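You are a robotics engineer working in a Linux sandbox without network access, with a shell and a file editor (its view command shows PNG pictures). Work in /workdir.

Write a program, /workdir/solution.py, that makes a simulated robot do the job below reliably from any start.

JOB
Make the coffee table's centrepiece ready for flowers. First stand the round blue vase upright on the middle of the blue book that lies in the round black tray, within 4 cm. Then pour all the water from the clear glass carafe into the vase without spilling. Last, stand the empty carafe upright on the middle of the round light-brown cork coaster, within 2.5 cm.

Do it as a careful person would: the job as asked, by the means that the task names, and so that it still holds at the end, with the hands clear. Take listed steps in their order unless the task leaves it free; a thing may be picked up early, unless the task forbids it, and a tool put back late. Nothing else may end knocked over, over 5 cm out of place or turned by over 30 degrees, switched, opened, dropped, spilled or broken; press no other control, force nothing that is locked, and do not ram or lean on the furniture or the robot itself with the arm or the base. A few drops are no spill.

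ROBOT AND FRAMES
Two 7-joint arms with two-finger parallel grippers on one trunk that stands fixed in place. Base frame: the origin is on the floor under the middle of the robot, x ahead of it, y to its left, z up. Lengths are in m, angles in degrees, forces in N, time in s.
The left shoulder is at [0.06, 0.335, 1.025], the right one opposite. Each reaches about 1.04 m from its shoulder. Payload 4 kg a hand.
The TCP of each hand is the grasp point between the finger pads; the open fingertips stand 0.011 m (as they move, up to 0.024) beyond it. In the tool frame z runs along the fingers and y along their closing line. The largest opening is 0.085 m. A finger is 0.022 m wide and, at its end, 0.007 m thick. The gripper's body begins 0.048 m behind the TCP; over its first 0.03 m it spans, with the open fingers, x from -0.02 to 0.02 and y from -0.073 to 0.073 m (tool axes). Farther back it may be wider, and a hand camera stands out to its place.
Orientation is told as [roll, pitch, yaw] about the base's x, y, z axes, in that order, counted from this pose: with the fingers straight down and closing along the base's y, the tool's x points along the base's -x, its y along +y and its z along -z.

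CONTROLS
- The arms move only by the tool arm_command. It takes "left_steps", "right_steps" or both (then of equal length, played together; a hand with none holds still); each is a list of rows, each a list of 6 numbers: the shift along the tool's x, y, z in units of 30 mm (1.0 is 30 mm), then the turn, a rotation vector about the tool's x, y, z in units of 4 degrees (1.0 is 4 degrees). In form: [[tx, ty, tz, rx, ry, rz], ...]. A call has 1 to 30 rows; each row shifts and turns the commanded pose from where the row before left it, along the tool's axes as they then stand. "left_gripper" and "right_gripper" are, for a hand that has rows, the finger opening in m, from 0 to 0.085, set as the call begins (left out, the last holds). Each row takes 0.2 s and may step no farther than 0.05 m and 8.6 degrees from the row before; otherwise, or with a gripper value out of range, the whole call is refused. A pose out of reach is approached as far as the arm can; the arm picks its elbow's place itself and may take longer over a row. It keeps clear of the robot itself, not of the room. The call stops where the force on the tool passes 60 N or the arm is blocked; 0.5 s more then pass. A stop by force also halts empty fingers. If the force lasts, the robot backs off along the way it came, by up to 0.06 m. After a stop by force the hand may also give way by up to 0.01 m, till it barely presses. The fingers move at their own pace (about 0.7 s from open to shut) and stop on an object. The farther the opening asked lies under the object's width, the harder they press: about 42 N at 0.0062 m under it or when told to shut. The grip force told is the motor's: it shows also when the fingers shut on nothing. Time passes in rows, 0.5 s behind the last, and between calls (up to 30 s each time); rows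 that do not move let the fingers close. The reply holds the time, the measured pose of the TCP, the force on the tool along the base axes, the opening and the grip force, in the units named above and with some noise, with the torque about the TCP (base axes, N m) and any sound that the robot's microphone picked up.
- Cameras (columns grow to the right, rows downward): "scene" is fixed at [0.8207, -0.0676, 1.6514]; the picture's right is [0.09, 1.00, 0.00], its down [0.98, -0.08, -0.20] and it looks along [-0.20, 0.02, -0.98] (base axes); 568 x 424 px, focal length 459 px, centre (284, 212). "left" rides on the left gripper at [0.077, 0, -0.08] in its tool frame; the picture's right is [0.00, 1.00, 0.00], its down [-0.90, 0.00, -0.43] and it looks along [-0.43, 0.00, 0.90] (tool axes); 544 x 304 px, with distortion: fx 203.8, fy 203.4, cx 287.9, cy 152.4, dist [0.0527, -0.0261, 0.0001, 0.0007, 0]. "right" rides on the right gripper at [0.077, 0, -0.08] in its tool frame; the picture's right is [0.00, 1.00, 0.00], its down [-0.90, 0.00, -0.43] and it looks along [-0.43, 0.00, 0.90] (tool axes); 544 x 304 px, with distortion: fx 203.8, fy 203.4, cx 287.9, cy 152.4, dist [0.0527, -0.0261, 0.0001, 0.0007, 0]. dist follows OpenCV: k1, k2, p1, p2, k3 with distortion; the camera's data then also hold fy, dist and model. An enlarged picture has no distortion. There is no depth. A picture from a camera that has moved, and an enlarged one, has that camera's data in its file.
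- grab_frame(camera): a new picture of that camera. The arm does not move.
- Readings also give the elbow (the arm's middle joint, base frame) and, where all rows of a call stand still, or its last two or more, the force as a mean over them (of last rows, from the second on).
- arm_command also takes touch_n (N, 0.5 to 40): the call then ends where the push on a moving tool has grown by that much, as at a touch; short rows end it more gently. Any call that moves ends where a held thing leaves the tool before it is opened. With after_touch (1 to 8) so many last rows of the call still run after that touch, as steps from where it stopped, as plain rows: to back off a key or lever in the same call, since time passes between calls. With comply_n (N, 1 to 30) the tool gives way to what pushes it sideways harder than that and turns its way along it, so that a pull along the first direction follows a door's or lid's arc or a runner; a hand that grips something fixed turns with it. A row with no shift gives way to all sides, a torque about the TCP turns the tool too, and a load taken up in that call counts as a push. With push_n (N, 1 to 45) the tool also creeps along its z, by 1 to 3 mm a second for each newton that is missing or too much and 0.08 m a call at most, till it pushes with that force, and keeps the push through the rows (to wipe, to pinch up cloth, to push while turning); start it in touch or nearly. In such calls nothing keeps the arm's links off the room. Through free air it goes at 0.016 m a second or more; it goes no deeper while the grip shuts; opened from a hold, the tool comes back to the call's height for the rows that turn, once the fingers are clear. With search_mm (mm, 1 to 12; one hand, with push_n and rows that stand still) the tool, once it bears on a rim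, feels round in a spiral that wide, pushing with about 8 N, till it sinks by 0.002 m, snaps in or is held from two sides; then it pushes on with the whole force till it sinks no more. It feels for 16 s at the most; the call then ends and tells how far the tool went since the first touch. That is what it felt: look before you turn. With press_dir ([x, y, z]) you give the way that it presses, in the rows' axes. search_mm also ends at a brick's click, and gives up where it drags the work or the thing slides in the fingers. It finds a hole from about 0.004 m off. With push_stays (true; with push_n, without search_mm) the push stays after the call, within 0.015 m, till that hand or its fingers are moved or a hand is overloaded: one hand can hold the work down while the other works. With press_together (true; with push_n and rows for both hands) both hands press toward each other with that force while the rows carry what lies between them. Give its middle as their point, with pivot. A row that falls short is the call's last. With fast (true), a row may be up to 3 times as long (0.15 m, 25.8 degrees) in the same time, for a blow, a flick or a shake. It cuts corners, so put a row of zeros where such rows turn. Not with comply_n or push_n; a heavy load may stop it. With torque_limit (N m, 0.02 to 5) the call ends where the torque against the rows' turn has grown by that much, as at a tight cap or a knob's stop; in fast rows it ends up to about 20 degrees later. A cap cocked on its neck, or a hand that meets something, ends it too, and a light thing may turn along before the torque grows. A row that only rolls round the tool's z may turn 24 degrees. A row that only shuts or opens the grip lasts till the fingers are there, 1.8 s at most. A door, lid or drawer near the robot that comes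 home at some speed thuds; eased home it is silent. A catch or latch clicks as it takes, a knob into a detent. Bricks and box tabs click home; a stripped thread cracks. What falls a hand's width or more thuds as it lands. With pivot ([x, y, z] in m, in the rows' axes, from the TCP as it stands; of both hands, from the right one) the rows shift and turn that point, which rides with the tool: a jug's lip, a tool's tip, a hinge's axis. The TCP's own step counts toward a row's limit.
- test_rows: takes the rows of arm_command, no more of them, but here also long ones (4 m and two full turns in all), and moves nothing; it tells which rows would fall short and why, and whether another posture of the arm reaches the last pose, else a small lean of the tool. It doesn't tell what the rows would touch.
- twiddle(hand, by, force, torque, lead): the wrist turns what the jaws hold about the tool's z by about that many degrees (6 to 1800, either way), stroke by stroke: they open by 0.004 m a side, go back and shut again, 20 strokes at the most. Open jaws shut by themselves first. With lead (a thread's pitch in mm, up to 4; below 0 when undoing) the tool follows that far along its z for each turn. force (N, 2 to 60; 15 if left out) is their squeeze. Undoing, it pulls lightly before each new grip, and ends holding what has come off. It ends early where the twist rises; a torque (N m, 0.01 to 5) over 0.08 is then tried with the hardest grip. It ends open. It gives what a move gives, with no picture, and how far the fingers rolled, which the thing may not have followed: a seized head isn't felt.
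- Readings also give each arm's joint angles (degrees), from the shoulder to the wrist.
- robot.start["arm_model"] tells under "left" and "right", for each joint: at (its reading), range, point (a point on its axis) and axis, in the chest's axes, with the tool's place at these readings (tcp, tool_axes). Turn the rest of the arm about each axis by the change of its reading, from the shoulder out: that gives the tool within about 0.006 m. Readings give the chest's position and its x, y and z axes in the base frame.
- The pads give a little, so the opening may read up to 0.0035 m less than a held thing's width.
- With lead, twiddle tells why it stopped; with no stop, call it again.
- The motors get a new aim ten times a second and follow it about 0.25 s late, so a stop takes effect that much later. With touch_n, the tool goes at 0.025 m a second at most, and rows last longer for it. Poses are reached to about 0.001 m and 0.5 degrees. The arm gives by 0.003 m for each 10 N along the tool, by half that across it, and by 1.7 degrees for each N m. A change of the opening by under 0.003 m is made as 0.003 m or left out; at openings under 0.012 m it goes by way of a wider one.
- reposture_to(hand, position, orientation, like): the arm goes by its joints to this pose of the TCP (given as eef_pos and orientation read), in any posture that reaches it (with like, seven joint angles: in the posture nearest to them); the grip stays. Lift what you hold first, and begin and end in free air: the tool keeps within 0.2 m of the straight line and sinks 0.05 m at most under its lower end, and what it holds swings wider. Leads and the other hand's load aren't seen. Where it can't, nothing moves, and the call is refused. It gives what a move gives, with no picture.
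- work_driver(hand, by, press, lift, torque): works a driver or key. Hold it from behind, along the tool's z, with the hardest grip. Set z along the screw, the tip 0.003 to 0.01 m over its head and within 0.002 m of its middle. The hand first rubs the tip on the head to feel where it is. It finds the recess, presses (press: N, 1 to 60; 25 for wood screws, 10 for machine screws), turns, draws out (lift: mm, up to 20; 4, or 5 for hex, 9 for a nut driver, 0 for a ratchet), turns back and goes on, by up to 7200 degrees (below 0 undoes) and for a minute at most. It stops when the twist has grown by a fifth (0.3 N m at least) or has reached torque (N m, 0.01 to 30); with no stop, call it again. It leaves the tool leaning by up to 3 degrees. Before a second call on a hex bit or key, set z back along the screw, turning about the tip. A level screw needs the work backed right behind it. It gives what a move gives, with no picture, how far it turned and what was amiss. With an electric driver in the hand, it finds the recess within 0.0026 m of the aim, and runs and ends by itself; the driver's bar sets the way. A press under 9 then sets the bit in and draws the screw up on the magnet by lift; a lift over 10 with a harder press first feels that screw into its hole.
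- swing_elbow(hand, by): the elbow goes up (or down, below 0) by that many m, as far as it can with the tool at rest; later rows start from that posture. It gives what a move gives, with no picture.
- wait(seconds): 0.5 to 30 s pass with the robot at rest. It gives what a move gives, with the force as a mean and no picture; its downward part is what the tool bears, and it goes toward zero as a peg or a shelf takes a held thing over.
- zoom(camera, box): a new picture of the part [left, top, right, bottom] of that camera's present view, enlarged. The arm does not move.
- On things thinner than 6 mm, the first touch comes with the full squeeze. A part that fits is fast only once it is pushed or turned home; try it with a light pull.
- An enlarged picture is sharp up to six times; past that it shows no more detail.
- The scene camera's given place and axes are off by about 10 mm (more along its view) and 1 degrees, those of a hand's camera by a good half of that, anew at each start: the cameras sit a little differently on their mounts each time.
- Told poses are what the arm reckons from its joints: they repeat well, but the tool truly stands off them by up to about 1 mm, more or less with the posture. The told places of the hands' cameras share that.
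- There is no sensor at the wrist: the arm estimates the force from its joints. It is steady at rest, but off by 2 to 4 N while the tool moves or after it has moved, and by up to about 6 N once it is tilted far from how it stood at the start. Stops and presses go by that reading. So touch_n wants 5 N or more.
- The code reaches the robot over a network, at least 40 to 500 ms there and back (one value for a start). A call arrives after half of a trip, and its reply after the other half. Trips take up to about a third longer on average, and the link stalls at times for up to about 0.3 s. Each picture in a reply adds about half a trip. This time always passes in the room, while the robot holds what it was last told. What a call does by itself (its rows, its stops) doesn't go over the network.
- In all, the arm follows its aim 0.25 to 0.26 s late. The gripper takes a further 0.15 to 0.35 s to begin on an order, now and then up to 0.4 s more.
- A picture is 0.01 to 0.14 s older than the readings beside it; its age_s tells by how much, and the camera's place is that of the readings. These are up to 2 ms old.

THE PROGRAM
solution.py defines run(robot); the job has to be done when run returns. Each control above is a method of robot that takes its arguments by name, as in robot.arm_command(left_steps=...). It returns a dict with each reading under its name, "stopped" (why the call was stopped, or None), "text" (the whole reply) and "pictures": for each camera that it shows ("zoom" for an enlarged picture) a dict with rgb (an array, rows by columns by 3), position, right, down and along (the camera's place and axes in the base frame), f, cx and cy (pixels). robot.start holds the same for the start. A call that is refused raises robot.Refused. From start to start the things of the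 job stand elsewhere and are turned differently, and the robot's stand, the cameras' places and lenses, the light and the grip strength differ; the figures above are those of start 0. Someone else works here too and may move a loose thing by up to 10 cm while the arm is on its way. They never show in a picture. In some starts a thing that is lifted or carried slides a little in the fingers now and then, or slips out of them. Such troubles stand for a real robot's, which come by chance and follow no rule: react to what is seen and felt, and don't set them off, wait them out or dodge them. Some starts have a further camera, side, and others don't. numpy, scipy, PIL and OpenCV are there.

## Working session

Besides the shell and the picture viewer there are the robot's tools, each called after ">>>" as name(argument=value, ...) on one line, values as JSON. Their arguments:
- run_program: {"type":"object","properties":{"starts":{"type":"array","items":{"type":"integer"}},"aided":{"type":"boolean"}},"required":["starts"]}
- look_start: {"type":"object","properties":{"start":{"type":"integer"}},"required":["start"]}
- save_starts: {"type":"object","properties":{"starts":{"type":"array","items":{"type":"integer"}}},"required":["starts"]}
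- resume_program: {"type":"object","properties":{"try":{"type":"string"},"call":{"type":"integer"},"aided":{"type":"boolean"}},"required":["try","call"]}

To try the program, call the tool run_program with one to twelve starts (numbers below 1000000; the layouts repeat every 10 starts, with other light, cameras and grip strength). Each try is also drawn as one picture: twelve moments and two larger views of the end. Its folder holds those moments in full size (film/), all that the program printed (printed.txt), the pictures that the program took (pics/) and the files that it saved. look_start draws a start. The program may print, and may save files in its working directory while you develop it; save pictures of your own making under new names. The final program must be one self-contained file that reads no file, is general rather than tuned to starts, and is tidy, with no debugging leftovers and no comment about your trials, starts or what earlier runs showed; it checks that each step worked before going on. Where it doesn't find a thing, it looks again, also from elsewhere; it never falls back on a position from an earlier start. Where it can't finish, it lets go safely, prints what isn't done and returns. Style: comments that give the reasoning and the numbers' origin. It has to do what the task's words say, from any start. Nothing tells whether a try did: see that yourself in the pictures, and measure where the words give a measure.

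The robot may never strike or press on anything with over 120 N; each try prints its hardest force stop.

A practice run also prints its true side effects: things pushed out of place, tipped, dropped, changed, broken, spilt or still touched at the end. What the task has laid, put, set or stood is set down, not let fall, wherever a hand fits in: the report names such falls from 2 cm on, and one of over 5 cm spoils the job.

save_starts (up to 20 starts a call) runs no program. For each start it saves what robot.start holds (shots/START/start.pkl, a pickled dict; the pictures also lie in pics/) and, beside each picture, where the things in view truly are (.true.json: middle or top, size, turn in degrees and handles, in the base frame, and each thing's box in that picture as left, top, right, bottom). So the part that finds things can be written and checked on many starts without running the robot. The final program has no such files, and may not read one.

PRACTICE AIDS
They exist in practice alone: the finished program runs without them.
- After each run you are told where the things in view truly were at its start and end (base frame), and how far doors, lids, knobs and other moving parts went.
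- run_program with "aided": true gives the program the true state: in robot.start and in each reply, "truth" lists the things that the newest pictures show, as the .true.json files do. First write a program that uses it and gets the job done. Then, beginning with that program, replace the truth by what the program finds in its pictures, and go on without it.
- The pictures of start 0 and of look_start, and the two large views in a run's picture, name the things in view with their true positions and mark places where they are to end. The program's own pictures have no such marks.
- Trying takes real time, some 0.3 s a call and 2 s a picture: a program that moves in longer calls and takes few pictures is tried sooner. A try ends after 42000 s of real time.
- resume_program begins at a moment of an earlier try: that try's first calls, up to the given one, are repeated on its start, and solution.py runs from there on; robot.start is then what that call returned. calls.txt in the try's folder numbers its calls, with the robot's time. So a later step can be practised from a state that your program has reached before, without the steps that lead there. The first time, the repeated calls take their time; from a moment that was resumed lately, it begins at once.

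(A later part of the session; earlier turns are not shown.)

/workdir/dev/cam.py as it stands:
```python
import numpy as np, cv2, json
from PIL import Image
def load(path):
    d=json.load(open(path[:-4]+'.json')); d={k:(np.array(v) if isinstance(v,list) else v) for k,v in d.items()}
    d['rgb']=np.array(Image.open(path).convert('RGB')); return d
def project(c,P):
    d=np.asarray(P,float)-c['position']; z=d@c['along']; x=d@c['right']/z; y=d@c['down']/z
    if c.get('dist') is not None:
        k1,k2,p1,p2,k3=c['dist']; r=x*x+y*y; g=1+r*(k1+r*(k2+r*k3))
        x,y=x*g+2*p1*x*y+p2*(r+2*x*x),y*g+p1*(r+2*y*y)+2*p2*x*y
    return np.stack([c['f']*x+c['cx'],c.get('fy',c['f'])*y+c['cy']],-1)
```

```bash
cd /workdir && cat src/e_job.py; cat dev/hooks.py dev/build.sh
```

```text
# ----------------------------------------------------------------------------- the job

GOAL = {"vase": "book", "carafe": "coaster"}
# Well inside the 4 and 2.5 cm that are asked, to leave room for the cameras' error.
GOOD_ENOUGH = {"vase": 0.025, "carafe": 0.016}
GRIP_WIDTH = {"vase": (0.062, 0.079), "carafe": (0.050, 0.068)}
# Dips of the fingers, the preferred first.  The table is too low for a level hand, and
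# beyond 30 degrees the palm would meet the carafe's rim.
DIPS = {"vase": (45, 55, 35), "carafe": (30, 22)}
CRUISE_Z = TABLE_Z + HEIGHT["carafe"] + 0.1         # an empty hand passes over everything
CARRY_Z = TABLE_Z + TRAY_HEIGHT + 0.02              # a vessel's foot passes over the tray
# The pour: the carafe's tilt, and how far its lip is then short of and above the middle of
# the vase's mouth.  Up to 60 degrees this keeps the carafe clear of vase and tray.  Water
# reaches the lip at about 85 degrees and shoots forward, so the lip stays on the near side,
# and low, so that the mouth catches the spray.  The carafe's shoulder slopes by 20 degrees:
# it drains only beyond 110.
POUR = np.array([(0, .11, .18), (30, .07, .145), (45, .05, .11), (60, .03, .07), (70, .02, .03),
                 (78, .016, .013), (86, .016, .007), (100, .016, .005), (114, .015, .005),
                 (128, .014, .006)])
AIM_TILT, FULL_TILT = 60, POUR[-1, 0]


def hold_at(name, dip):
    """A vessel's pose in the tool frame when it is gripped as planned."""
    return np.linalg.inv(pose(NECK[name] * UP, tool_axes(0, dip)))


def standing(hold, place, heading):
    """The tool pose that has a vessel upright at a place."""
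    return pose(place, turn(UP, heading)) @ np.linalg.inv(hold)


def backed(tool, distance):
    return shifted(tool, -distance * tool[:3, 2])


def at_least(tool, height):
    return shifted(tool, max(height - tool[2, 3], 0) * UP)


def pouring(hold, vase, style, tilts):
    """Tool poses of the pour.  A style is the angle from the hand's heading to the way the
    carafe leans, and that way as it begins to lean and from AIM_TILT on."""
    lean, first, last = style
    poses = []
    for tilt in tilts:
        toward = np.interp(tilt, (0, AIM_TILT), (first, last))
        short, above = (np.interp(tilt, POUR[:, 0], column) for column in POUR.T[1:])
        lip = vase - short * level(toward) + (HEIGHT["vase"] + above) * UP
        axes = turn(UP, toward) @ turn([0, 1, 0], tilt) @ turn(UP, -lean)
        foot = lip - axes @ (RIM_RADIUS * level(lean) + HEIGHT["carafe"] * UP)
        poses.append(pose(foot, axes) @ np.linalg.inv(hold))
    return poses


def tilts_between(start, end, step=4):
    return np.linspace(start, end, int(abs(end - start) / step) + 2)[1:]


def detours(start, end):
    """Ways from one pose to another: straight, and bent to either side."""
    half = resample(np.array([[start, end]]), np.array([0.5]), STEADY)[0][0, 0]
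    across = level(heading_of(end[:3, 3] - start[:3, 3]) + 90)
    return [[shifted(half, bend * across), end] for bend in (0, 0.1, -0.1, 0.22, -0.22)]


class Job:
    def __init__(self, robot):
        self.robot = robot
        self.arms = {hand: Arm(robot, hand) for hand in HANDS}
        self.room = Room(robot, self.arms)
        self.places = self.room.places
        self.poured = False
        self.regrips = 0

    # Looking

    def survey(self):
        """With the arms out of the way, see where everything is."""
        for arm in self.arms.values():
            arm.park()
        missing = self.room.look(("book", "coaster", "vase", "carafe"))
        if missing == ["coaster"] and self.in_place("carafe"):
            return                  # hidden under the carafe, and seen nowhere else
        for arm in self.arms.values():
            for swing, reach in itertools.product((0, -30), (0.55, 0.72)):
                heading = arm.side * swing
                lookout = pose(arm.shoulder + reach * level(heading) - 0.17 * UP,
                               tool_axes(heading, 45))
                if missing and arm.can_go([lookout]):
                    arm.move([lookout], BRISK)
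                    missing = self.room.look(missing)
            arm.park()
        if missing:
            raise Trouble(f"no camera shows the {' or the '.join(missing)} standing on the table")

    def in_place(self, name):
        return (name in self.places and GOAL[name] in self.places
                and apart(self.places[name], self.places[GOAL[name]]) < GOOD_ENOUGH[name])

    def top_of(self, name):
        return self.places[name] + HEIGHT[name] * UP

    def look_closely(self, arm, name):
        """Measure a standing vessel from the hand.  False if it is not where expected."""
        place, score = fit(self.room.view(arm.hand), name, self.places[name], 0.024)
        if score < CLOSE_UP or apart(place, self.places[name]) > 0.02:
            return False
        self.room.measured(name, place)
        return True

    def check_hold(self, arm):
        """See how the vessel sits in the fingers now.  Gives the view used."""
        view = self.room.view(arm.hand)
        hold, score = fit_hold(view.picture, arm.mount, arm.held, arm.hold)
        if score < IN_HAND:
            raise Trouble(f"the {arm.held} does not sit in the fingers as it did")
        arm.hold = hold
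        return view

    def insist_on_seat(self, arm):
        """A neck that has slid 6 mm or 7 degrees is a third of the way off the pads: have it
        set down and taken afresh.  Be less strict each time, so that the job gets on."""
        self.check_hold(arm)
        neck = pose(NECK[arm.held] * UP)
        distance, angle = difference(arm.seat @ neck, arm.hold @ neck)
        if max(distance / 0.006, angle / 7) > 1 + 0.25 * self.regrips:
            self.regrips += 1
            raise Trouble(f"the {arm.held} has slid in the fingers")

    def water_seen(self, arm, view):
        """Looking down the neck, the water is a grey disc that ends at the carafe's wall."""
        arc = level(np.linspace(-35, 35, 15))
        inside, outside = (blue(view.colours(carried(arm.pose @ arm.hold, r * arc + 0.02 * UP)[None], 2))
                           for r in (0.032, 0.062))
        return float(np.median(inside - outside))

    # Taking and setting down

    def approaches(self, arm, name, place, dip):
        """For each heading, the legs of a grasp: over to a pose from which the camera sees the
        vessel with the fingers still above its rim, then in along the fingers."""
        plans = []
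        for heading in arm.headings(place):
            grasp = standing(hold_at(name, dip), place, heading)
            watch = at_least(backed(grasp, 0.11), place[2] + HEIGHT[name] + 0.05)
            plans.append([[at_least(arm.pose, CRUISE_Z), at_least(watch, CRUISE_Z), watch],
                          [backed(grasp, 0.06), grasp]])
        return plans

    def pour_styles(self, arm, vase):
        """A lean of about 60 degrees lets the pads, not friction, bear most of the carafe's
        moment, and keeps the lower finger off the vase.  Tilting swings the wrist round toward
        the mouth, so the carafe is turned the other way by some 55 degrees as it leans."""
        return [(lean, heading + lean, heading + lean + np.sign(lean) * swing)
                for heading in arm.headings(vase, 60, 15)
                for lean in (60, -60) for swing in (25, 55, 85)]

    def choose_grasp(self, name):
        """The arm and dip that suit every station of this vessel's errand best."""
        others = self.room.vessels(but=name)
        options = []
        for arm, (rank, dip) in itertools.product(self.arms.values(), enumerate(DIPS[name])):
            cost = 0.2 * rank + sum(
                arm.costs(self.approaches(arm, name, place, dip), [others] * 2).min()
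                for place in (self.places[name], self.top_of(GOAL[name])))
            if name == "carafe" and not self.poured:
                vase = self.places["vase"]
                cost += arm.costs([[pouring(hold_at(name, dip), vase, style, POUR[:, 0])]
                                   for style in self.pour_styles(arm, vase)], [{}]).min()
            options.append((cost, arm, dip))
        return min(options, key=lambda option: option[0])[1:]

    def reach_for(self, arm, name, dip):
        """Bring the open fingers round the neck.  False if the vessel has been moved."""
        plans = self.approaches(arm, name, self.places[name], dip)
        index = arm.choose(plans, [self.room.vessels(but=name)] * 2)
        heading, before = arm.headings(self.places[name])[index], self.room.vessels()
        arm.move(plans[index][0], BRISK)
        self.room.look(self.room.vessels(but=name), ["scene"])
        if any(apart(place, self.places[other]) > 0.02 for other, place in before.items()):
            return False
        # A push of 2 N at the neck tips a vessel, less than the arm can feel.  So look every
        # few centimetres, and once more before the fingers shut.
        (*_, watch), (near, grasp) = plans[index]
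        high, low = (watch - grasp)[:3, 3], (near - grasp)[:3, 3]
        for offset in ((high + low) / 2, low, low / 2, 0):
            if not self.look_closely(arm, name):
                return False
            grasp = standing(hold_at(name, dip), self.places[name], heading)
            arm.move([shifted(grasp, offset)], GENTLE, touch_n=12)
        arm.settle(grasp)
        planned, rim = hold_at(name, dip), pose(HEIGHT[name] * UP)
        seen, score = fit_hold(self.room.view(arm.hand).picture, arm.mount, name, planned)
        return score > IN_HAND and difference(planned @ rim, seen @ rim)[0] < 0.008

    def take(self, name):
        arm, dip = self.choose_grasp(name)
        for _ in range(4):
            if self.reach_for(arm, name, dip):
                break
            print(f"Something has been moved; looking for the {name} again.")
            self.withdraw(arm, 0.03)
            if self.room.look(("book", "coaster", "vase", "carafe")):
                self.survey()
        else:
            raise Trouble(f"the hand camera does not find the {name}")
        arm.grip(0.0)
        low, high = GRIP_WIDTH[name]
        if not low < arm.read("width") < high:
            raise Trouble(f"the fingers did not close on the neck of the {name}")
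        arm.held, arm.hold = name, hold_at(name, dip)
        self.check_hold(arm)
        arm.seat, stood = arm.hold, arm.pose
        # Try the grip close to the table before trusting it any higher.
        for rise, pace in ((0.012, GENTLE), (0.04, GENTLE), (CARRY_Z - self.places[name][2], STEADY)):
            arm.move([shifted(stood, rise * UP)], pace)
            self.insist_on_seat(arm)
        return arm

    def carry(self, arm, place):
        """Take the held vessel to above a place."""
        self.room.look(self.room.vessels(but=arm.held), ["scene"])
        lifted = shifted(arm.pose, max(CARRY_Z - (arm.pose @ arm.hold)[2, 3], 0) * UP)
        plans = []
        for heading in arm.headings(place):
            down = standing(arm.hold, place, heading)
            over = shifted(down, (CARRY_Z - place[2]) * UP)
            plans += [[[lifted, *way], [down, backed(down, 0.03)]] for way in detours(lifted, over)]
        arm.move(plans[arm.choose(plans, [self.room.vessels(but=arm.held)] * 2)][0], STEADY)

    def set_down(self, arm, place):
        """Lower the vessel, upright however it has slid, feel for the support and let go."""
        heading = heading_of((arm.pose @ arm.hold)[:3, 0])
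        self.check_hold(arm)
        if (arm.pose @ arm.hold)[2, 3] > place[2] + 0.05:
            arm.move([standing(arm.hold, place + 0.03 * UP, heading)], STEADY)
            self.check_hold(arm)
        for attempt in range(4):
            if (arm.pose @ arm.hold)[2, 3] > place[2] + 0.002 or attempt:
                arm.move([standing(arm.hold, place + 0.008 * UP, heading)], GENTLE)
            # The force reading drifts by up to 4 N in motion, so the picture has to agree
            # that the foot is down and flat.
            touched = arm.feel_down(0.018 + 0.008 * attempt, 6 + attempt)
            self.check_hold(arm)
            foot = arm.pose @ arm.hold
            if touched and foot[2, 3] < place[2] + 0.004 * (1 + attempt) and tilt_of(foot) < 3 + attempt:
                break
        else:
            raise Trouble(f"the {arm.held} does not come to stand")
        self.places[arm.held] = place
        self.room.sightings.pop(arm.held, None)
        self.let_go(arm)

    def let_go(self, arm):
        arm.held = None
        arm.grip(OPEN)
        if arm.read("width") < OPEN - 0.003:
            arm.grip(OPEN)
        self.withdraw(arm, 0.09)

    def withdraw(self, arm, distance):
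        clear = backed(arm.pose, distance)
        arm.move([clear], GENTLE)
        arm.move([at_least(clear, CRUISE_Z)], BRISK)

    def put(self, arm):
        """Stand the held vessel on its goal, following the goal if that is moved."""
        base = GOAL[arm.held]
        self.room.look([base])
        for _ in range(4):
            place = self.top_of(base)
            self.carry(arm, place)
            self.room.look([base])
            if apart(place, self.places[base]) < 0.012:
                self.set_down(arm, place)
                return
            print(f"The {base} has been moved; following it.")
        raise Trouble(f"the {base} does not stay put")

    # Pouring

    def bring_to_vase(self, arm):
        """Hold the carafe upright beside the vase.  Gives the style of pour chosen."""
        self.room.look(("book", "vase"))
        for _ in range(4):
            if not self.in_place("vase"):
                raise Trouble("the vase is no longer on the middle of the book")
            vase = self.places["vase"]
            options = []
            for style in self.pour_styles(arm, vase):
                poses = pouring(arm.hold, vase, style, POUR[:, 0])
                options += [(style, [way, poses[1:]]) for way in detours(arm.pose, poses[0])]
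            styles, plans = zip(*options)
            index = arm.choose(plans, [{"vase": vase}, {}])
            arm.move(plans[index][0], STEADY)
            self.room.look(("book", "vase"))
            if apart(vase, self.places["vase"]) < 0.012:
                return styles[index]
        raise Trouble("the vase does not stay put")

    def tip(self, arm, style):
        """Empty the carafe into the vase and bring it upright again."""
        def go(tilt, pace):
            tilts = tilts_between(tilt_of(arm.pose @ arm.hold), tilt)
            arm.move(pouring(arm.hold, self.places["vase"], style, tilts), pace)

        self.insist_on_seat(arm)
        try:
            go(AIM_TILT, STEADY)
            # Here one picture shows both rims, so the camera's own error cancels.
            place, score = fit(self.check_hold(arm), "vase", self.places["vase"], 0.024)
            if score < 0.15 or apart(place, self.places["vase"]) > 0.02:
                raise Trouble("the vase is not under the lip")
            self.places["vase"] = place
            go(78, GENTLE)
            # 4 degrees a second give a thin stream.  Between the stages the lip is put
            # back over the mouth if the carafe has slid.
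            for tilt, rate in ((94, 0.8), (110, 0.8), (FULL_TILT, 1.5)):
                self.check_hold(arm)
                go(tilt, (0.004, rate))
            arm.reply = self.robot.wait(seconds=1.5)        # the last drops
            self.check_hold(arm)
            return tilt_of(arm.pose @ arm.hold) > FULL_TILT - 8
        finally:
            if arm.held:
                go(0, STEADY)

    def pour(self, arm):
        over_wood = arm.pose
        full = self.water_seen(arm, self.check_hold(arm))
        for _ in range(2):
            drained = self.tip(arm, self.bring_to_vase(arm))
            # Compare against the same background as before.
            plans = [[way] for way in detours(arm.pose, over_wood)]
            arm.move(plans[arm.choose(plans, [self.room.vessels(but="carafe")])][0], STEADY)
            left = self.water_seen(arm, self.check_hold(arm))
            if drained and left < max(0.5 * full, 0.06):
                self.poured = True
                return
        raise Trouble("there is still water in the carafe")

    # The whole

    def make_safe(self):
        """After trouble: stand whatever is held where it was taken from, or failing that on
        what is below it, and clear the hands."""
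        for arm in self.arms.values():
            arm.reply = self.robot.wait(seconds=0.5)
            try:
                if arm.held and arm.read("width") > LEAST_WIDTH:
                    place = self.places[arm.held]
                    if apart((arm.pose @ arm.hold)[:3, 3], place) > 0.05:
                        self.carry(arm, place)
                    self.set_down(arm, place)
            except Trouble as trouble:
                print(f"Trouble: {trouble}.")
                if arm.held:
                    arm.feel_down(arm.pose[2, 3] - TABLE_Z - 0.1, 8)
            if arm.pose[2, 3] < CRUISE_Z - 0.01 or arm.read("width") < OPEN - 0.003:
                self.let_go(arm)

    def undone(self):
        steps = {"the vase is not on the middle of the book": self.in_place("vase"),
                 "the water is not poured": self.poured,
                 "the carafe is not on the middle of the coaster": self.in_place("carafe")}
        return [text for text, done in steps.items() if not done]

    def next_step(self):
        if not self.in_place("vase"):
            self.put(self.take("vase"))
        else:
            arm = self.take("carafe")
            if not self.poured:
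                self.pour(arm)
            self.put(arm)

    def run(self):
        """Do whichever step is the first still open, until a last look shows none.  Two
        rounds do the job; the others are for whatever goes wrong."""
        mishaps = (Trouble, self.robot.Refused)
        self.room.calibrate()
        for rounds_left in reversed(range(12)):
            try:
                self.survey()
                if not self.undone():
                    print("Done: the vase is on the book, filled, and the carafe on the coaster.")
                    return
                if rounds_left:
                    self.next_step()
            except mishaps as trouble:
                print(f"Trouble: {trouble}.")
                try:
                    self.make_safe()
                except mishaps as trouble:
                    print(f"Trouble: {trouble}.")
                    break
        print("Not done: " + "; ".join(self.undone() or ["the result could not be checked"]) + ".")


def run(robot):
    Job(robot).run()


# ---- development hooks
import time as _time
np.set_printoptions(precision=1,suppress=True,linewidth=200)
_N={'round vase':'vase','hardback book':'book','carafe':'carafe','coaster':'coaster'}
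_S={'t':0,'truth':{},'n':0}
def _log(*a): print(f"[{_S['n']:3d} {_S['t']:5.1f}]",*a,flush=True)
def _true(name):
    t=_S['truth'].get(name)
    return None if t is None else np.r_[t['centre'][:2],t['centre'][2]-HEIGHT[name]/2]
def _err(name,p):
    t=_true(name); return (p*1000).round() if t is None else f'err {(p-t)*1000}'
class _Spy:
    def __init__(s,r):
        s._r=r; s.start=r.start; s.Refused=r.Refused; s._note(r.start)
    def _note(s,rep):
        _S['t']=rep.get('time',_S['t'])
        for t in rep.get('truth') or []:
            if t['name'] in _N:
                n=_N[t['name']]; old=_S['truth'].get(n); job=_S.get('job')
                if old and job and np.linalg.norm(np.subtract(old['centre'],t['centre']))>0.004 and not any(a.held==n for a in job.arms.values()): _log('TRUTH MOVED',n,old['centre'],t['centre'],t['tilt'])
                _S['truth'][n]=t
    def __getattr__(s,k):
        f=getattr(s._r,k)
        def g(**a):
            _S['n']+=1
            try: rep=f(**a)
            except s.Refused as e: _log('REFUSED',k,e); raise
            s._note(rep)
            if k=='test_rows':
                if 'fall short' in rep['text']: _log('test',rep['text'][:170])
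            elif k not in('grab_frame','zoom'):
                x=[l[:110] for l in rep['text'].split('\n') if not l.startswith(('left','right','chest','time'))]
                if x: _log(k,x)
            return rep
        return g
def _wrap(cls,name,after):
    f=getattr(cls,name)
    def g(self,*a,**k):
        r=f(self,*a,**k); after(self,r,*a,**k); return r
    setattr(cls,name,g)
_fh=fit_hold
def fit_hold(*a):
    r=_fh(*a); _S['fit']=r; return r
_fit=fit
def fit(*a,**k):
    r=_fit(*a,**k); _S['fit']=r
    if a[1]=='vase' and a[3]==0.024 and any(x.held=='carafe' for x in _S['job'].arms.values()): _log('aim',_err('vase',r[0]),'shift',(r[0]-a[2])*1000,round(r[1],2))
    return r
_wrap(Room,'look',lambda s,r,names,cameras=None:_log('look',*[f'{n} {_err(n,s.places[n])}' for n in names if n in s.places],'MISSING' if r else '',r or ''))
_wrap(Room,'calibrate',lambda s,r:_log('mounts',[(a.mount-MOUNT)*1000 for a in s.arms.values()]))
_wrap(Job,'look_closely',lambda s,r,arm,name:_log('close',name,r,_err(name,_S['fit'][0]),round(_S['fit'][1],2)))
_wrap(Job,'choose_grasp',lambda s,r,name:(_S.update(dip=r[1]),_log('GRASP',name,r[0].hand,r[1])))
_wrap(Job,'bring_to_vase',lambda s,r,arm:_log('style',np.array(r)))
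_wrap(Job,'water_seen',lambda s,r,*a:_log('water',round(r,3)))
def _hold(s,r,arm,*a,**k):
    n=arm.held; v=arm.pose@arm.hold; t=_S['truth'].get(n); d=np.linalg.inv(hold_at(n,_S['dip']))@arm.hold
    e='' if t is None else f"centre err {(carried(v,HEIGHT[n]/2*UP)[0]-t['centre'])*1000} true tilt {t['tilt']}"
    _log('hold rim',(carried(d,HEIGHT[n]*UP)[0]-HEIGHT[n]*UP)*1000,f"lean {np.degrees(d[:2,2])} q {_S['fit'][1]:.2f} tilt {tilt_of(v):.0f}",e,'w',(arm.read('width')*1000).round(1),arm.read('finger_force'),'F',arm.read('contact_force'))
_wrap(Job,'check_hold',_hold)
def _mv(s,r,way,pace,**k):
    d,a=difference(s.pose,way[-1])
    if len(way)>1 or d>0.003: _log(s.hand,'at',(s.pose[:3,3]*1000).round(),f'miss {d*1000:.1f} {a:.1f}','q',s.read('joint angles').round())
_wrap(Arm,'move',_mv)
_lg=Job.let_go
def _let(s,arm):
    if arm.held: _log('release foot',(arm.pose@arm.hold)[:3,3]*1000,_S['truth'].get(arm.held,{}).get('foot_top_z'),'F',arm.read('contact_force'))
    _lg(s,arm)
Job.let_go=_let
if DRY:
    def _tip(self,arm,style):
        _log('dry pour ok',arm.can_go(pouring(arm.hold,self.places['vase'],style,[*tilts_between(0,128,10),*tilts_between(128,0,10)]))); self.poured=True; return True
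    Job.tip=_tip
    _ws=Job.water_seen
    Job.water_seen=lambda s,*a:_ws(s,*a)*(not s.poured)
def run(robot):
    _S['job']=j=Job(_Spy(robot)); t=_time.time(); j.run()
    if not DRY:
        v=j.room.view('scene')
        for n,h in (('book',0.27),('carafe',0.09)):
            p=j.places[n]+HEIGHT[n]/2*UP; u=v.project(p); r=h/v.pixel_size(p)
            robot.zoom(camera='scene',box=[int(x) for x in (*np.maximum(u-r,0),*np.minimum(u+r,v.size))])
    print('real',round(_time.time()-t),'cpu',round(_time.process_time())); print((' '*150+'\n')*20)
#!/bin/bash
cd /workdir
cat src/[a-e]_*.py > solution.py
case $1 in dry) (echo "DRY=True"; cat dev/hooks.py) >> solution.py;; wet) (echo "DRY=False"; cat dev/hooks.py) >> solution.py;; esac
python3 -m py_compile solution.py; date
```

```bash
cd /workdir && cat dev/runlib.py dev/t13.py dev/t14.py dev/t9.py dev/montage.py; ls runs; nproc
```

```text
import glob,re,numpy as np
from cam import load
def pics(run):
    calls=[l.split() for l in open(f'runs/{run}/calls.txt')]
    g=[int(c[0]) for c in calls if len(c)>3 and c[3] in('grab_frame','zoom')]
    f=[x for x in sorted(glob.glob(f'runs/{run}/pics/*.png'),key=lambda x:int(x.split('/')[-1].split('_')[0])) if '/000_' not in x]
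    return dict(zip(g,f))
def mounts(run):
    m=re.search(r'mounts (.*)',open(f'runs/{run}/printed.txt').read()).group(1)
    return dict(zip(('left','right'),np.array(eval(m,{'array':np.array}))/1000+[.077,0,-.08]))
import pickle,sys,json,glob,re; sys.path.insert(0,'dev')
from S import *
np.set_printoptions(precision=2,suppress=True,linewidth=200)
def load(arm,q,hold):
    T,p,ax=arm.forward(q); com=carried(T@hold,0.1*UP[None])[:,0]
    m=2*(p[:,3]-p[:,1])+2*(p[:,5]-p[:,1])+(T[:,:3,3]-p[:,1])+.8*(com-p[:,1])
    return abs(np.cross(m,ax[:,1])[:,2])
class R: start=pickle.load(open('shots/3/start.pkl','rb'))
A={h:Arm(R,h) for h in HANDS}; hold=hold_at('carafe',30)
print('ok/sag',load(A['right'],np.array([[34,71,-7,61,-18,1,80],[33.2,74.1,-10.9,55.4,-12.9,3.5,88.7],[33,75,-10,55,-11,4,87],[28.9,81.4,-24.5,47.4,1.1,5.2,106.7],[28.9,85.5,-24.7,47.3,3.5,5.7,104.2]],float),hold))
for r in sorted(glob.glob('runs/012*')):
    L=re.findall(r'(left|right) at \[(.*?)\] miss ([\d.]+) .* q \[(.*)\]',open(r+'/printed.txt').read())
    out=[(float(load(A[h],np.array([q.split()],float),hold)[0]),p,m,q) for h,p,m,q in L]
    print(r,sorted(out)[-1])
def pour2(hold,vase,style,t):
    lean,a,b=style; w=np.interp(t,(0,128),(a,b)); return pouring(hold,vase,(lean,w,w),[t])[0]
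arm=A['right']; vase=np.array([.645,.289,.457]); line=heading_of(vase-arm.shoulder)
for lean in (45,60,75,-60):
  res=[]
  S_=[(lean,line+h+lean,line+h+lean+np.sign(lean)*s) for h in range(-60,61,15) for s in (25,55,85,115)]
  q=np.tile([[43.,64,-18,93,-51,-50,35]],(len(S_),1)); LL=[];Q=[];M=0
  T0=arm.forward(q)[0]; G=np.array([pour2(hold,vase,s,0) for s in S_])
  for g in np.swapaxes(resample(np.stack([T0,G],1),np.linspace(0,1,15),BRISK)[0],0,1): q,p,m=arm.follow(q,g)
  for t in range(0,129,8):
    q,p,m=arm.follow(q,np.array([pour2(hold,vase,s,t) for s in S_])); LL.append(load(arm,q,hold)); Q.append(q); M=np.maximum(M,m)
  LL=np.array(LL);Q=np.array(Q)
  for i in np.argsort(LL.max(0)+100*(M>.003))[:5]: print(np.array(S_[i]),LL[::2,i],'q4min',Q[:,i,3].min().round(),'qmax',abs(Q[:,i]).max(0).round(),round(M[i],3))
import sys,pickle; sys.path.insert(0,'dev')
from S import *
from runlib import *
from montage import montage
np.set_printoptions(precision=0,suppress=True,linewidth=200)
D=[]
for run in ['009_start0']+[f'011_start{s}' for s in (2,3,4,9)]+[f'012_start{s}' for s in (0,4,5,6,7,9,12)]:
    P=pics(run); M=mounts(run); full=True; k=0
    for l in open(f'runs/{run}/printed.txt'):
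        if ' aim ' in l: full=False
        m=re.match(r'\[ *(\d+) +[\d.]+\] water ([-\d.]+)',l)
        if m and k<6-3*(run[-1]=='7'):
            k+=1; f=P[int(m[1])]; p=load(f); hand=f[:-4].split('_')[-1]
            h,q=fit_hold(p,M[hand],'carafe',hold_at('carafe',30)); D.append((run[-3:]+' '+m[1],full,p,M[hand],h))
D.sort(key=lambda d:not d[1]); pickle.dump(D,open('dev/water.pkl','wb'))
for l,full,p,m,h in D:
    v,inward=View(p),np.linalg.inv(h); v.position,v.axes=carried(inward,m)[0],inward[:3,:3]@MOUNT_AXES
    c=np.nanmedian(v.colours(np.arange(.026,.068,.003)[:,None,None]*level(np.linspace(-50,50,21))+.02*UP,1),-1)
    print(l.ljust(8),int(full),(100*(blue(c)-blue(c)[-3:].mean())).round().astype(int),(100*((c[1]-c[0])-(c[1]-c[0])[-3:].mean())).round().astype(int))
import pickle,sys,time; sys.path.insert(0,'dev')
from S import *
from cam import load
np.set_printoptions(precision=1,suppress=True)
H=pickle.load(open('runs/010_start1/holds.pkl','rb'))
def rep(n,h,g): 
    d=np.linalg.inv(h)@g
    return f'rim {(carried(d,HEIGHT[n]*UP)[0]-HEIGHT[n]*UP)*1000} foot {d[:3,3]*1000} lean {np.degrees(d[:2,2])}'
for n,dip,p,m,h in H:
    t=time.time(); g,q=fit_hold(p,m,n,hold_at(n,{'vase':40,'carafe':26}[n]))
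    print(n,dip,rep(n,h,g),round(q,2),round(time.time()-t,2))
P='runs/009_start0/pics/'
for n,dip,m,fs in (('vase',45,[-.6,-1.7,-6.9],'023_left 025_left 034_left 036_left'),('carafe',30,[-3.4,-4.1,3.6],'057_right 059_right 062_right 071_right 074_right 080_right 081_right 083_right 094_right 051_right')):
  for f in fs.split():
    h=hold_at(n,dip); g,q=fit_hold(load(P+f+'.png'),MOUNT+np.array(m)/1000,n,h); print(f,rep(n,h,g),round(q,2))
import glob
for r in ('006_start8','007_start8'):
  m=find_mount([load(f'shots/8/pics/'+[x for x in sorted(__import__("os").listdir("shots/8/pics")) if x.endswith('right.png')][0])])[0]
  for f in sorted(glob.glob(f'runs/{r}/pics/*right.png')):
    n='carafe';h=hold_at(n,30); g,q=fit_hold(load(f),m,n,h); print(f,rep(n,h,g),round(q,2))
import sys,numpy as np
from PIL import Image, ImageDraw
def montage(files,out,cols=3,labels=None,scale=1):
    ims=[Image.open(f).convert('RGB') if isinstance(f,str) else Image.fromarray(f) for f in files]
    if scale!=1: ims=[i.resize((int(i.width*scale),int(i.height*scale)),Image.LANCZOS) for i in ims]
    w=max(i.width for i in ims);h=max(i.height for i in ims)
    rows=(len(ims)+cols-1)//cols
    M=Image.new('RGB',(w*cols,h*rows))
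    d=ImageDraw.Draw(M)
    for k,i in enumerate(ims):
        M.paste(i,((k%cols)*w,(k//cols)*h))
        t=labels[k] if labels else (files[k] if isinstance(files[k],str) else str(k))
        d.text(((k%cols)*w+3,(k//cols)*h+3),str(t)[-40:],fill=(255,255,0))
    M.save(out)
if __name__=='__main__':
    montage(sys.argv[3:],sys.argv[1],int(sys.argv[2]))
002_start1
003_start0
004_start8
005_start8
006_start8
007_start8
009_start0
010_start1
011_start2
011_start3
011_start4
011_start9
012_start0
012_start12
012_start3
012_start4
012_start5
012_start6
012_start7
012_start9
013_start3
2
```

```bash
cd /workdir && grep -v '^ *$' runs/012_start4/printed.txt | cut -c1-230 | sed -n '50,140p'
```

```text
[ 87 128.1] look book err [-1.2 -1.2  0. ] vase err [-3.  1. -0.]  
[ 89 134.0] right at [636.  63. 774.] miss 1.4 0.3 q [ 26.  62. -17. 108. -16. -52.  20.]
[ 90 134.0] look book err [-1.2 -1.2  0. ] vase err [-4.  1. -0.]  
[ 90 134.0] style [ 60.   88.3 173.3]
[ 91 134.0] hold rim [ 6.6  0.4 -0.7] lean [4.3 1. ] q 0.44 tilt 4 centre err [ 0.8 -0.5  0.9] true tilt 3 w 56.2 37.3 F [-0.8  0.7 -7.8]
[ 92 141.1] right at [730. 196. 722.] miss 2.3 0.7 q [  8.  98. -82.  46.  61.  32. 107.]
[ 93 141.1] hold rim [ 6.7 -0.3 -1.7] lean [3.3 0.2] q 0.30 tilt 58 centre err [ 0.3  1.9 -1.2] true tilt 59 w 56.2 37.3 F [-0.8  0.8 -5.7]
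[ 93 141.1] aim err [ 0.8 -0.3 -0. ] shift [ 4.8 -1.3  0. ] 0.39
[ 94 145.4] right at [718. 196. 687.] miss 2.3 0.6 q [ 17.  83. -28.  63.  56. -16.  82.]
[ 95 145.4] hold rim [ 6.5  0.8 -1.2] lean [3.1 1.4] q 0.25 tilt 79 centre err [0.6 2.8 0.1] true tilt 79 w 56.2 37.8 F [ 0.1  1.4 -7. ]
[ 96 151.4] right at [707. 198. 695.] miss 0.9 0.1 q [ 29.  80.  -8.  72.  26. -36. 102.]
[ 97 151.4] hold rim [ 4.9  1.  -2.2] lean [-0.   3.3] q 0.31 tilt 94 centre err [2.6 9.5 1.5] true tilt 93 w 56.2 38.3 F [-1.   1.3 -6.9]
[ 98 157.2] right at [692. 198. 704.] miss 0.7 0.3 q [ 38.  82.   1.  78.   6. -55. 118.]
[ 99 157.2] hold rim [ 6.1  0.5 -0.6] lean [ 3.6 -0. ] q 0.36 tilt 109 centre err [-0.4  0.  -0.8] true tilt 109 w 56.2 37.1 F [-1.2  0.5 -6. ]
[100 161.7] right at [675. 203. 715.] miss 0.8 0.3 q [ 43.  88.   6.  77.   3. -70. 130.]
[102 163.8] hold rim [ 6.4  0.7 -0.9] lean [3.6 1. ] q 0.43 tilt 129 centre err [0.4 1.5 1. ] true tilt 128 w 56.2 37.5 F [-0.9  0.7 -4.8]
[104 176.2] right at [637.  60. 775.] miss 1.0 0.3 q [ 33.  62.  -6. 109. -11. -55.   7.]
[106 180.9] right at [ 919. -135.  769.] miss 0.9 0.3 q [ -6.  77. -29.  60.  50. -10. -12.]
[107 180.9] hold rim [10.4 -0.2 -4.9] lean [1.7 1.4] q 0.30 tilt 2 centre err [ 5.2 -1.7 -0.2] true tilt 3 w 56.6 37.5 F [-1.6  0.2 -5.8]
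[107 180.9] water 0.098
[108 180.9] look coaster err [0.2 3.5 0. ]  
[109 180.9] look vase err [-3.5  1.5 -0. ]  
[111 186.1] right at [ 546. -128.  775.] miss 2.0 0.3 q [-28.  68. -31.  99. 126. -41. -34.]
[112 186.1] look coaster err [-1.5  1.   0. ]  
[113 186.1] hold rim [25.7 -1.1 -5.9] lean [5.  0.7] q 0.27 tilt 3 centre err [3.9 4.3 0. ] true tilt 6 w 54.7 31.8 F [-0.1  0.7 -6.4]
[115 188.6] hold rim [25.8 -1.   0.1] lean [-6.   3.6] q 0.28 tilt 11 centre err [12.6 26.7  9.2] true tilt 3 w 54.7 30.7 F [ 0.1  1.5 -4.4]
[117 192.5] arm_command ['stopped in row 4 (right hand): the force on the tool changed by as much as was asked; the commanded pose now l']
[118 192.5] hold rim [25.9 -0.4 -2. ] lean [-5.  4.] q 0.16 tilt 1 centre err [13.  25.1  1.5] true tilt 13 w 54.7 31.4 F [-1.6  0.3 -1.5]
[120 196.2] arm_command ['stopped in row 4 (right hand): the force on the tool changed by as much as was asked; the commanded pose now l']
[121 196.2] hold rim [25.9 -0.8 -3.5] lean [-4.5  4.5] q 0.20 tilt 1 centre err [14.7 24.   0.3] true tilt 12 w 54.7 31.0 F [-0.4  0.8 -0.7]
[121 196.2] release foot [ 550.5 -119.8  442.3] [0.431, 0.703] F [-0.4  0.8 -0.7]
[122 198.3] TRUTH MOVED carafe [0.535, -0.143, 0.567] [0.531, -0.156, 0.564] 6
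[123 201.3] TRUTH MOVED carafe [0.531, -0.156, 0.564] [0.524, -0.186, 0.559] 8
[124 202.9] TRUTH MOVED carafe [0.524, -0.186, 0.559] [0.519, -0.183, 0.559] 7
[126 208.2] look book err [-0.7 -1.3  0. ] coaster err [-0.2 -2.5 -1. ] vase err [-3.5  1.  -0. ] carafe err [ -6. -16.  -4.]  
[126 208.2] GRASP carafe right 30
[128 212.9] right at [ 469. -281.  731.] miss 2.5 0.3 q [-80. 102. -68. 121.  75.  24.  42.]
[129 212.9] look vase err [-3.5  1.  -0. ]  
[130 212.9] close carafe True err [ -7.2 -16.5  -4. ] 0.42
[132 215.7] close carafe True err [ -7.7 -16.   -4. ] 0.38
[134 218.5] close carafe True err [ -7.7 -15.5  -4. ] 0.34
[136 220.7] close carafe True err [ -7.  -13.8  -4. ] 0.3
[140 225.6] hold rim [1.3 0.6 3. ] lean [-6.   0.7] q 0.50 tilt 6 centre err [ 0.3 -1.1  0.5] true tilt 7 w 60.4 39.2 F [-0.5  1.3  2.4]
[142 227.9] hold rim [ 2.2  0.1 -2.5] lean [-6.2  0.2] q 0.48 tilt 6 centre err [1.  0.  0.5] true tilt 7 w 57.4 37.6 F [-0.4  0.8 -4.7]
[144 229.9] hold rim [ 2.2  0.1 -2.5] lean [-6.2  0.5] q 0.51 tilt 7 centre err [ 0.9 -0.4  0.7] true tilt 7 w 57.4 37.8 F [-1.8  1.6 -4.4]
[146 232.3] hold rim [ 2.2  0.1 -2.5] lean [-6.2  0.5] q 0.49 tilt 7 centre err [ 0.9 -0.2  1. ] true tilt 7 w 57.4 37.8 F [-1.   0.2 -5. ]
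[147 232.3] look coaster err [2.8 0.  0. ]  
[148 232.3] look vase err [-4.  2. -0.]  
[150 237.8] right at [ 548. -127.  771.] miss 0.9 0.3 q [-47.  92. -75. 113.  93.  23.   5.]
[151 237.8] look coaster err [ 2.2 -1.3  0. ]  
[152 237.8] hold rim [ 2.2  0.1 -2.5] lean [-6.   0.5] q 0.38 tilt 0 centre err [ 1.1 -0.6  0.1] true tilt 1 w 57.4 37.1 F [-2.3  1.3 -5.3]
[154 240.4] hold rim [ 2.2  0.1 -2.5] lean [-6.2  0.7] q 0.37 tilt 0 centre err [ 1.4 -1.2  1. ] true tilt 1 w 57.4 37.8 F [-0.9  1.1 -4.2]
[156 244.2] arm_command ['stopped in row 6 (right hand): the force on the tool changed by as much as was asked; the commanded pose now l']
[157 244.2] hold rim [ 2.2  0.3 -2.5] lean [-6.2  1. ] q 0.38 tilt 0 centre err [ 2.2 -0.8  0.6] true tilt 1 w 57.4 37.6 F [-0.9  1.  -4.7]
[157 244.2] release foot [ 553.2 -119.5  437.6] [0.436, 0.688] F [-0.9  1.  -4.7]
[162 253.8] look book err [-1.2  0.   0. ] coaster err [ 2.2 -1.3  0. ] vase err [-4.  2. -0.] carafe err [ 0.5 -3.5 -0. ]  
Done: the vase is on the book, filled, and the carafe on the coaster.
real 1408 cpu 19
```

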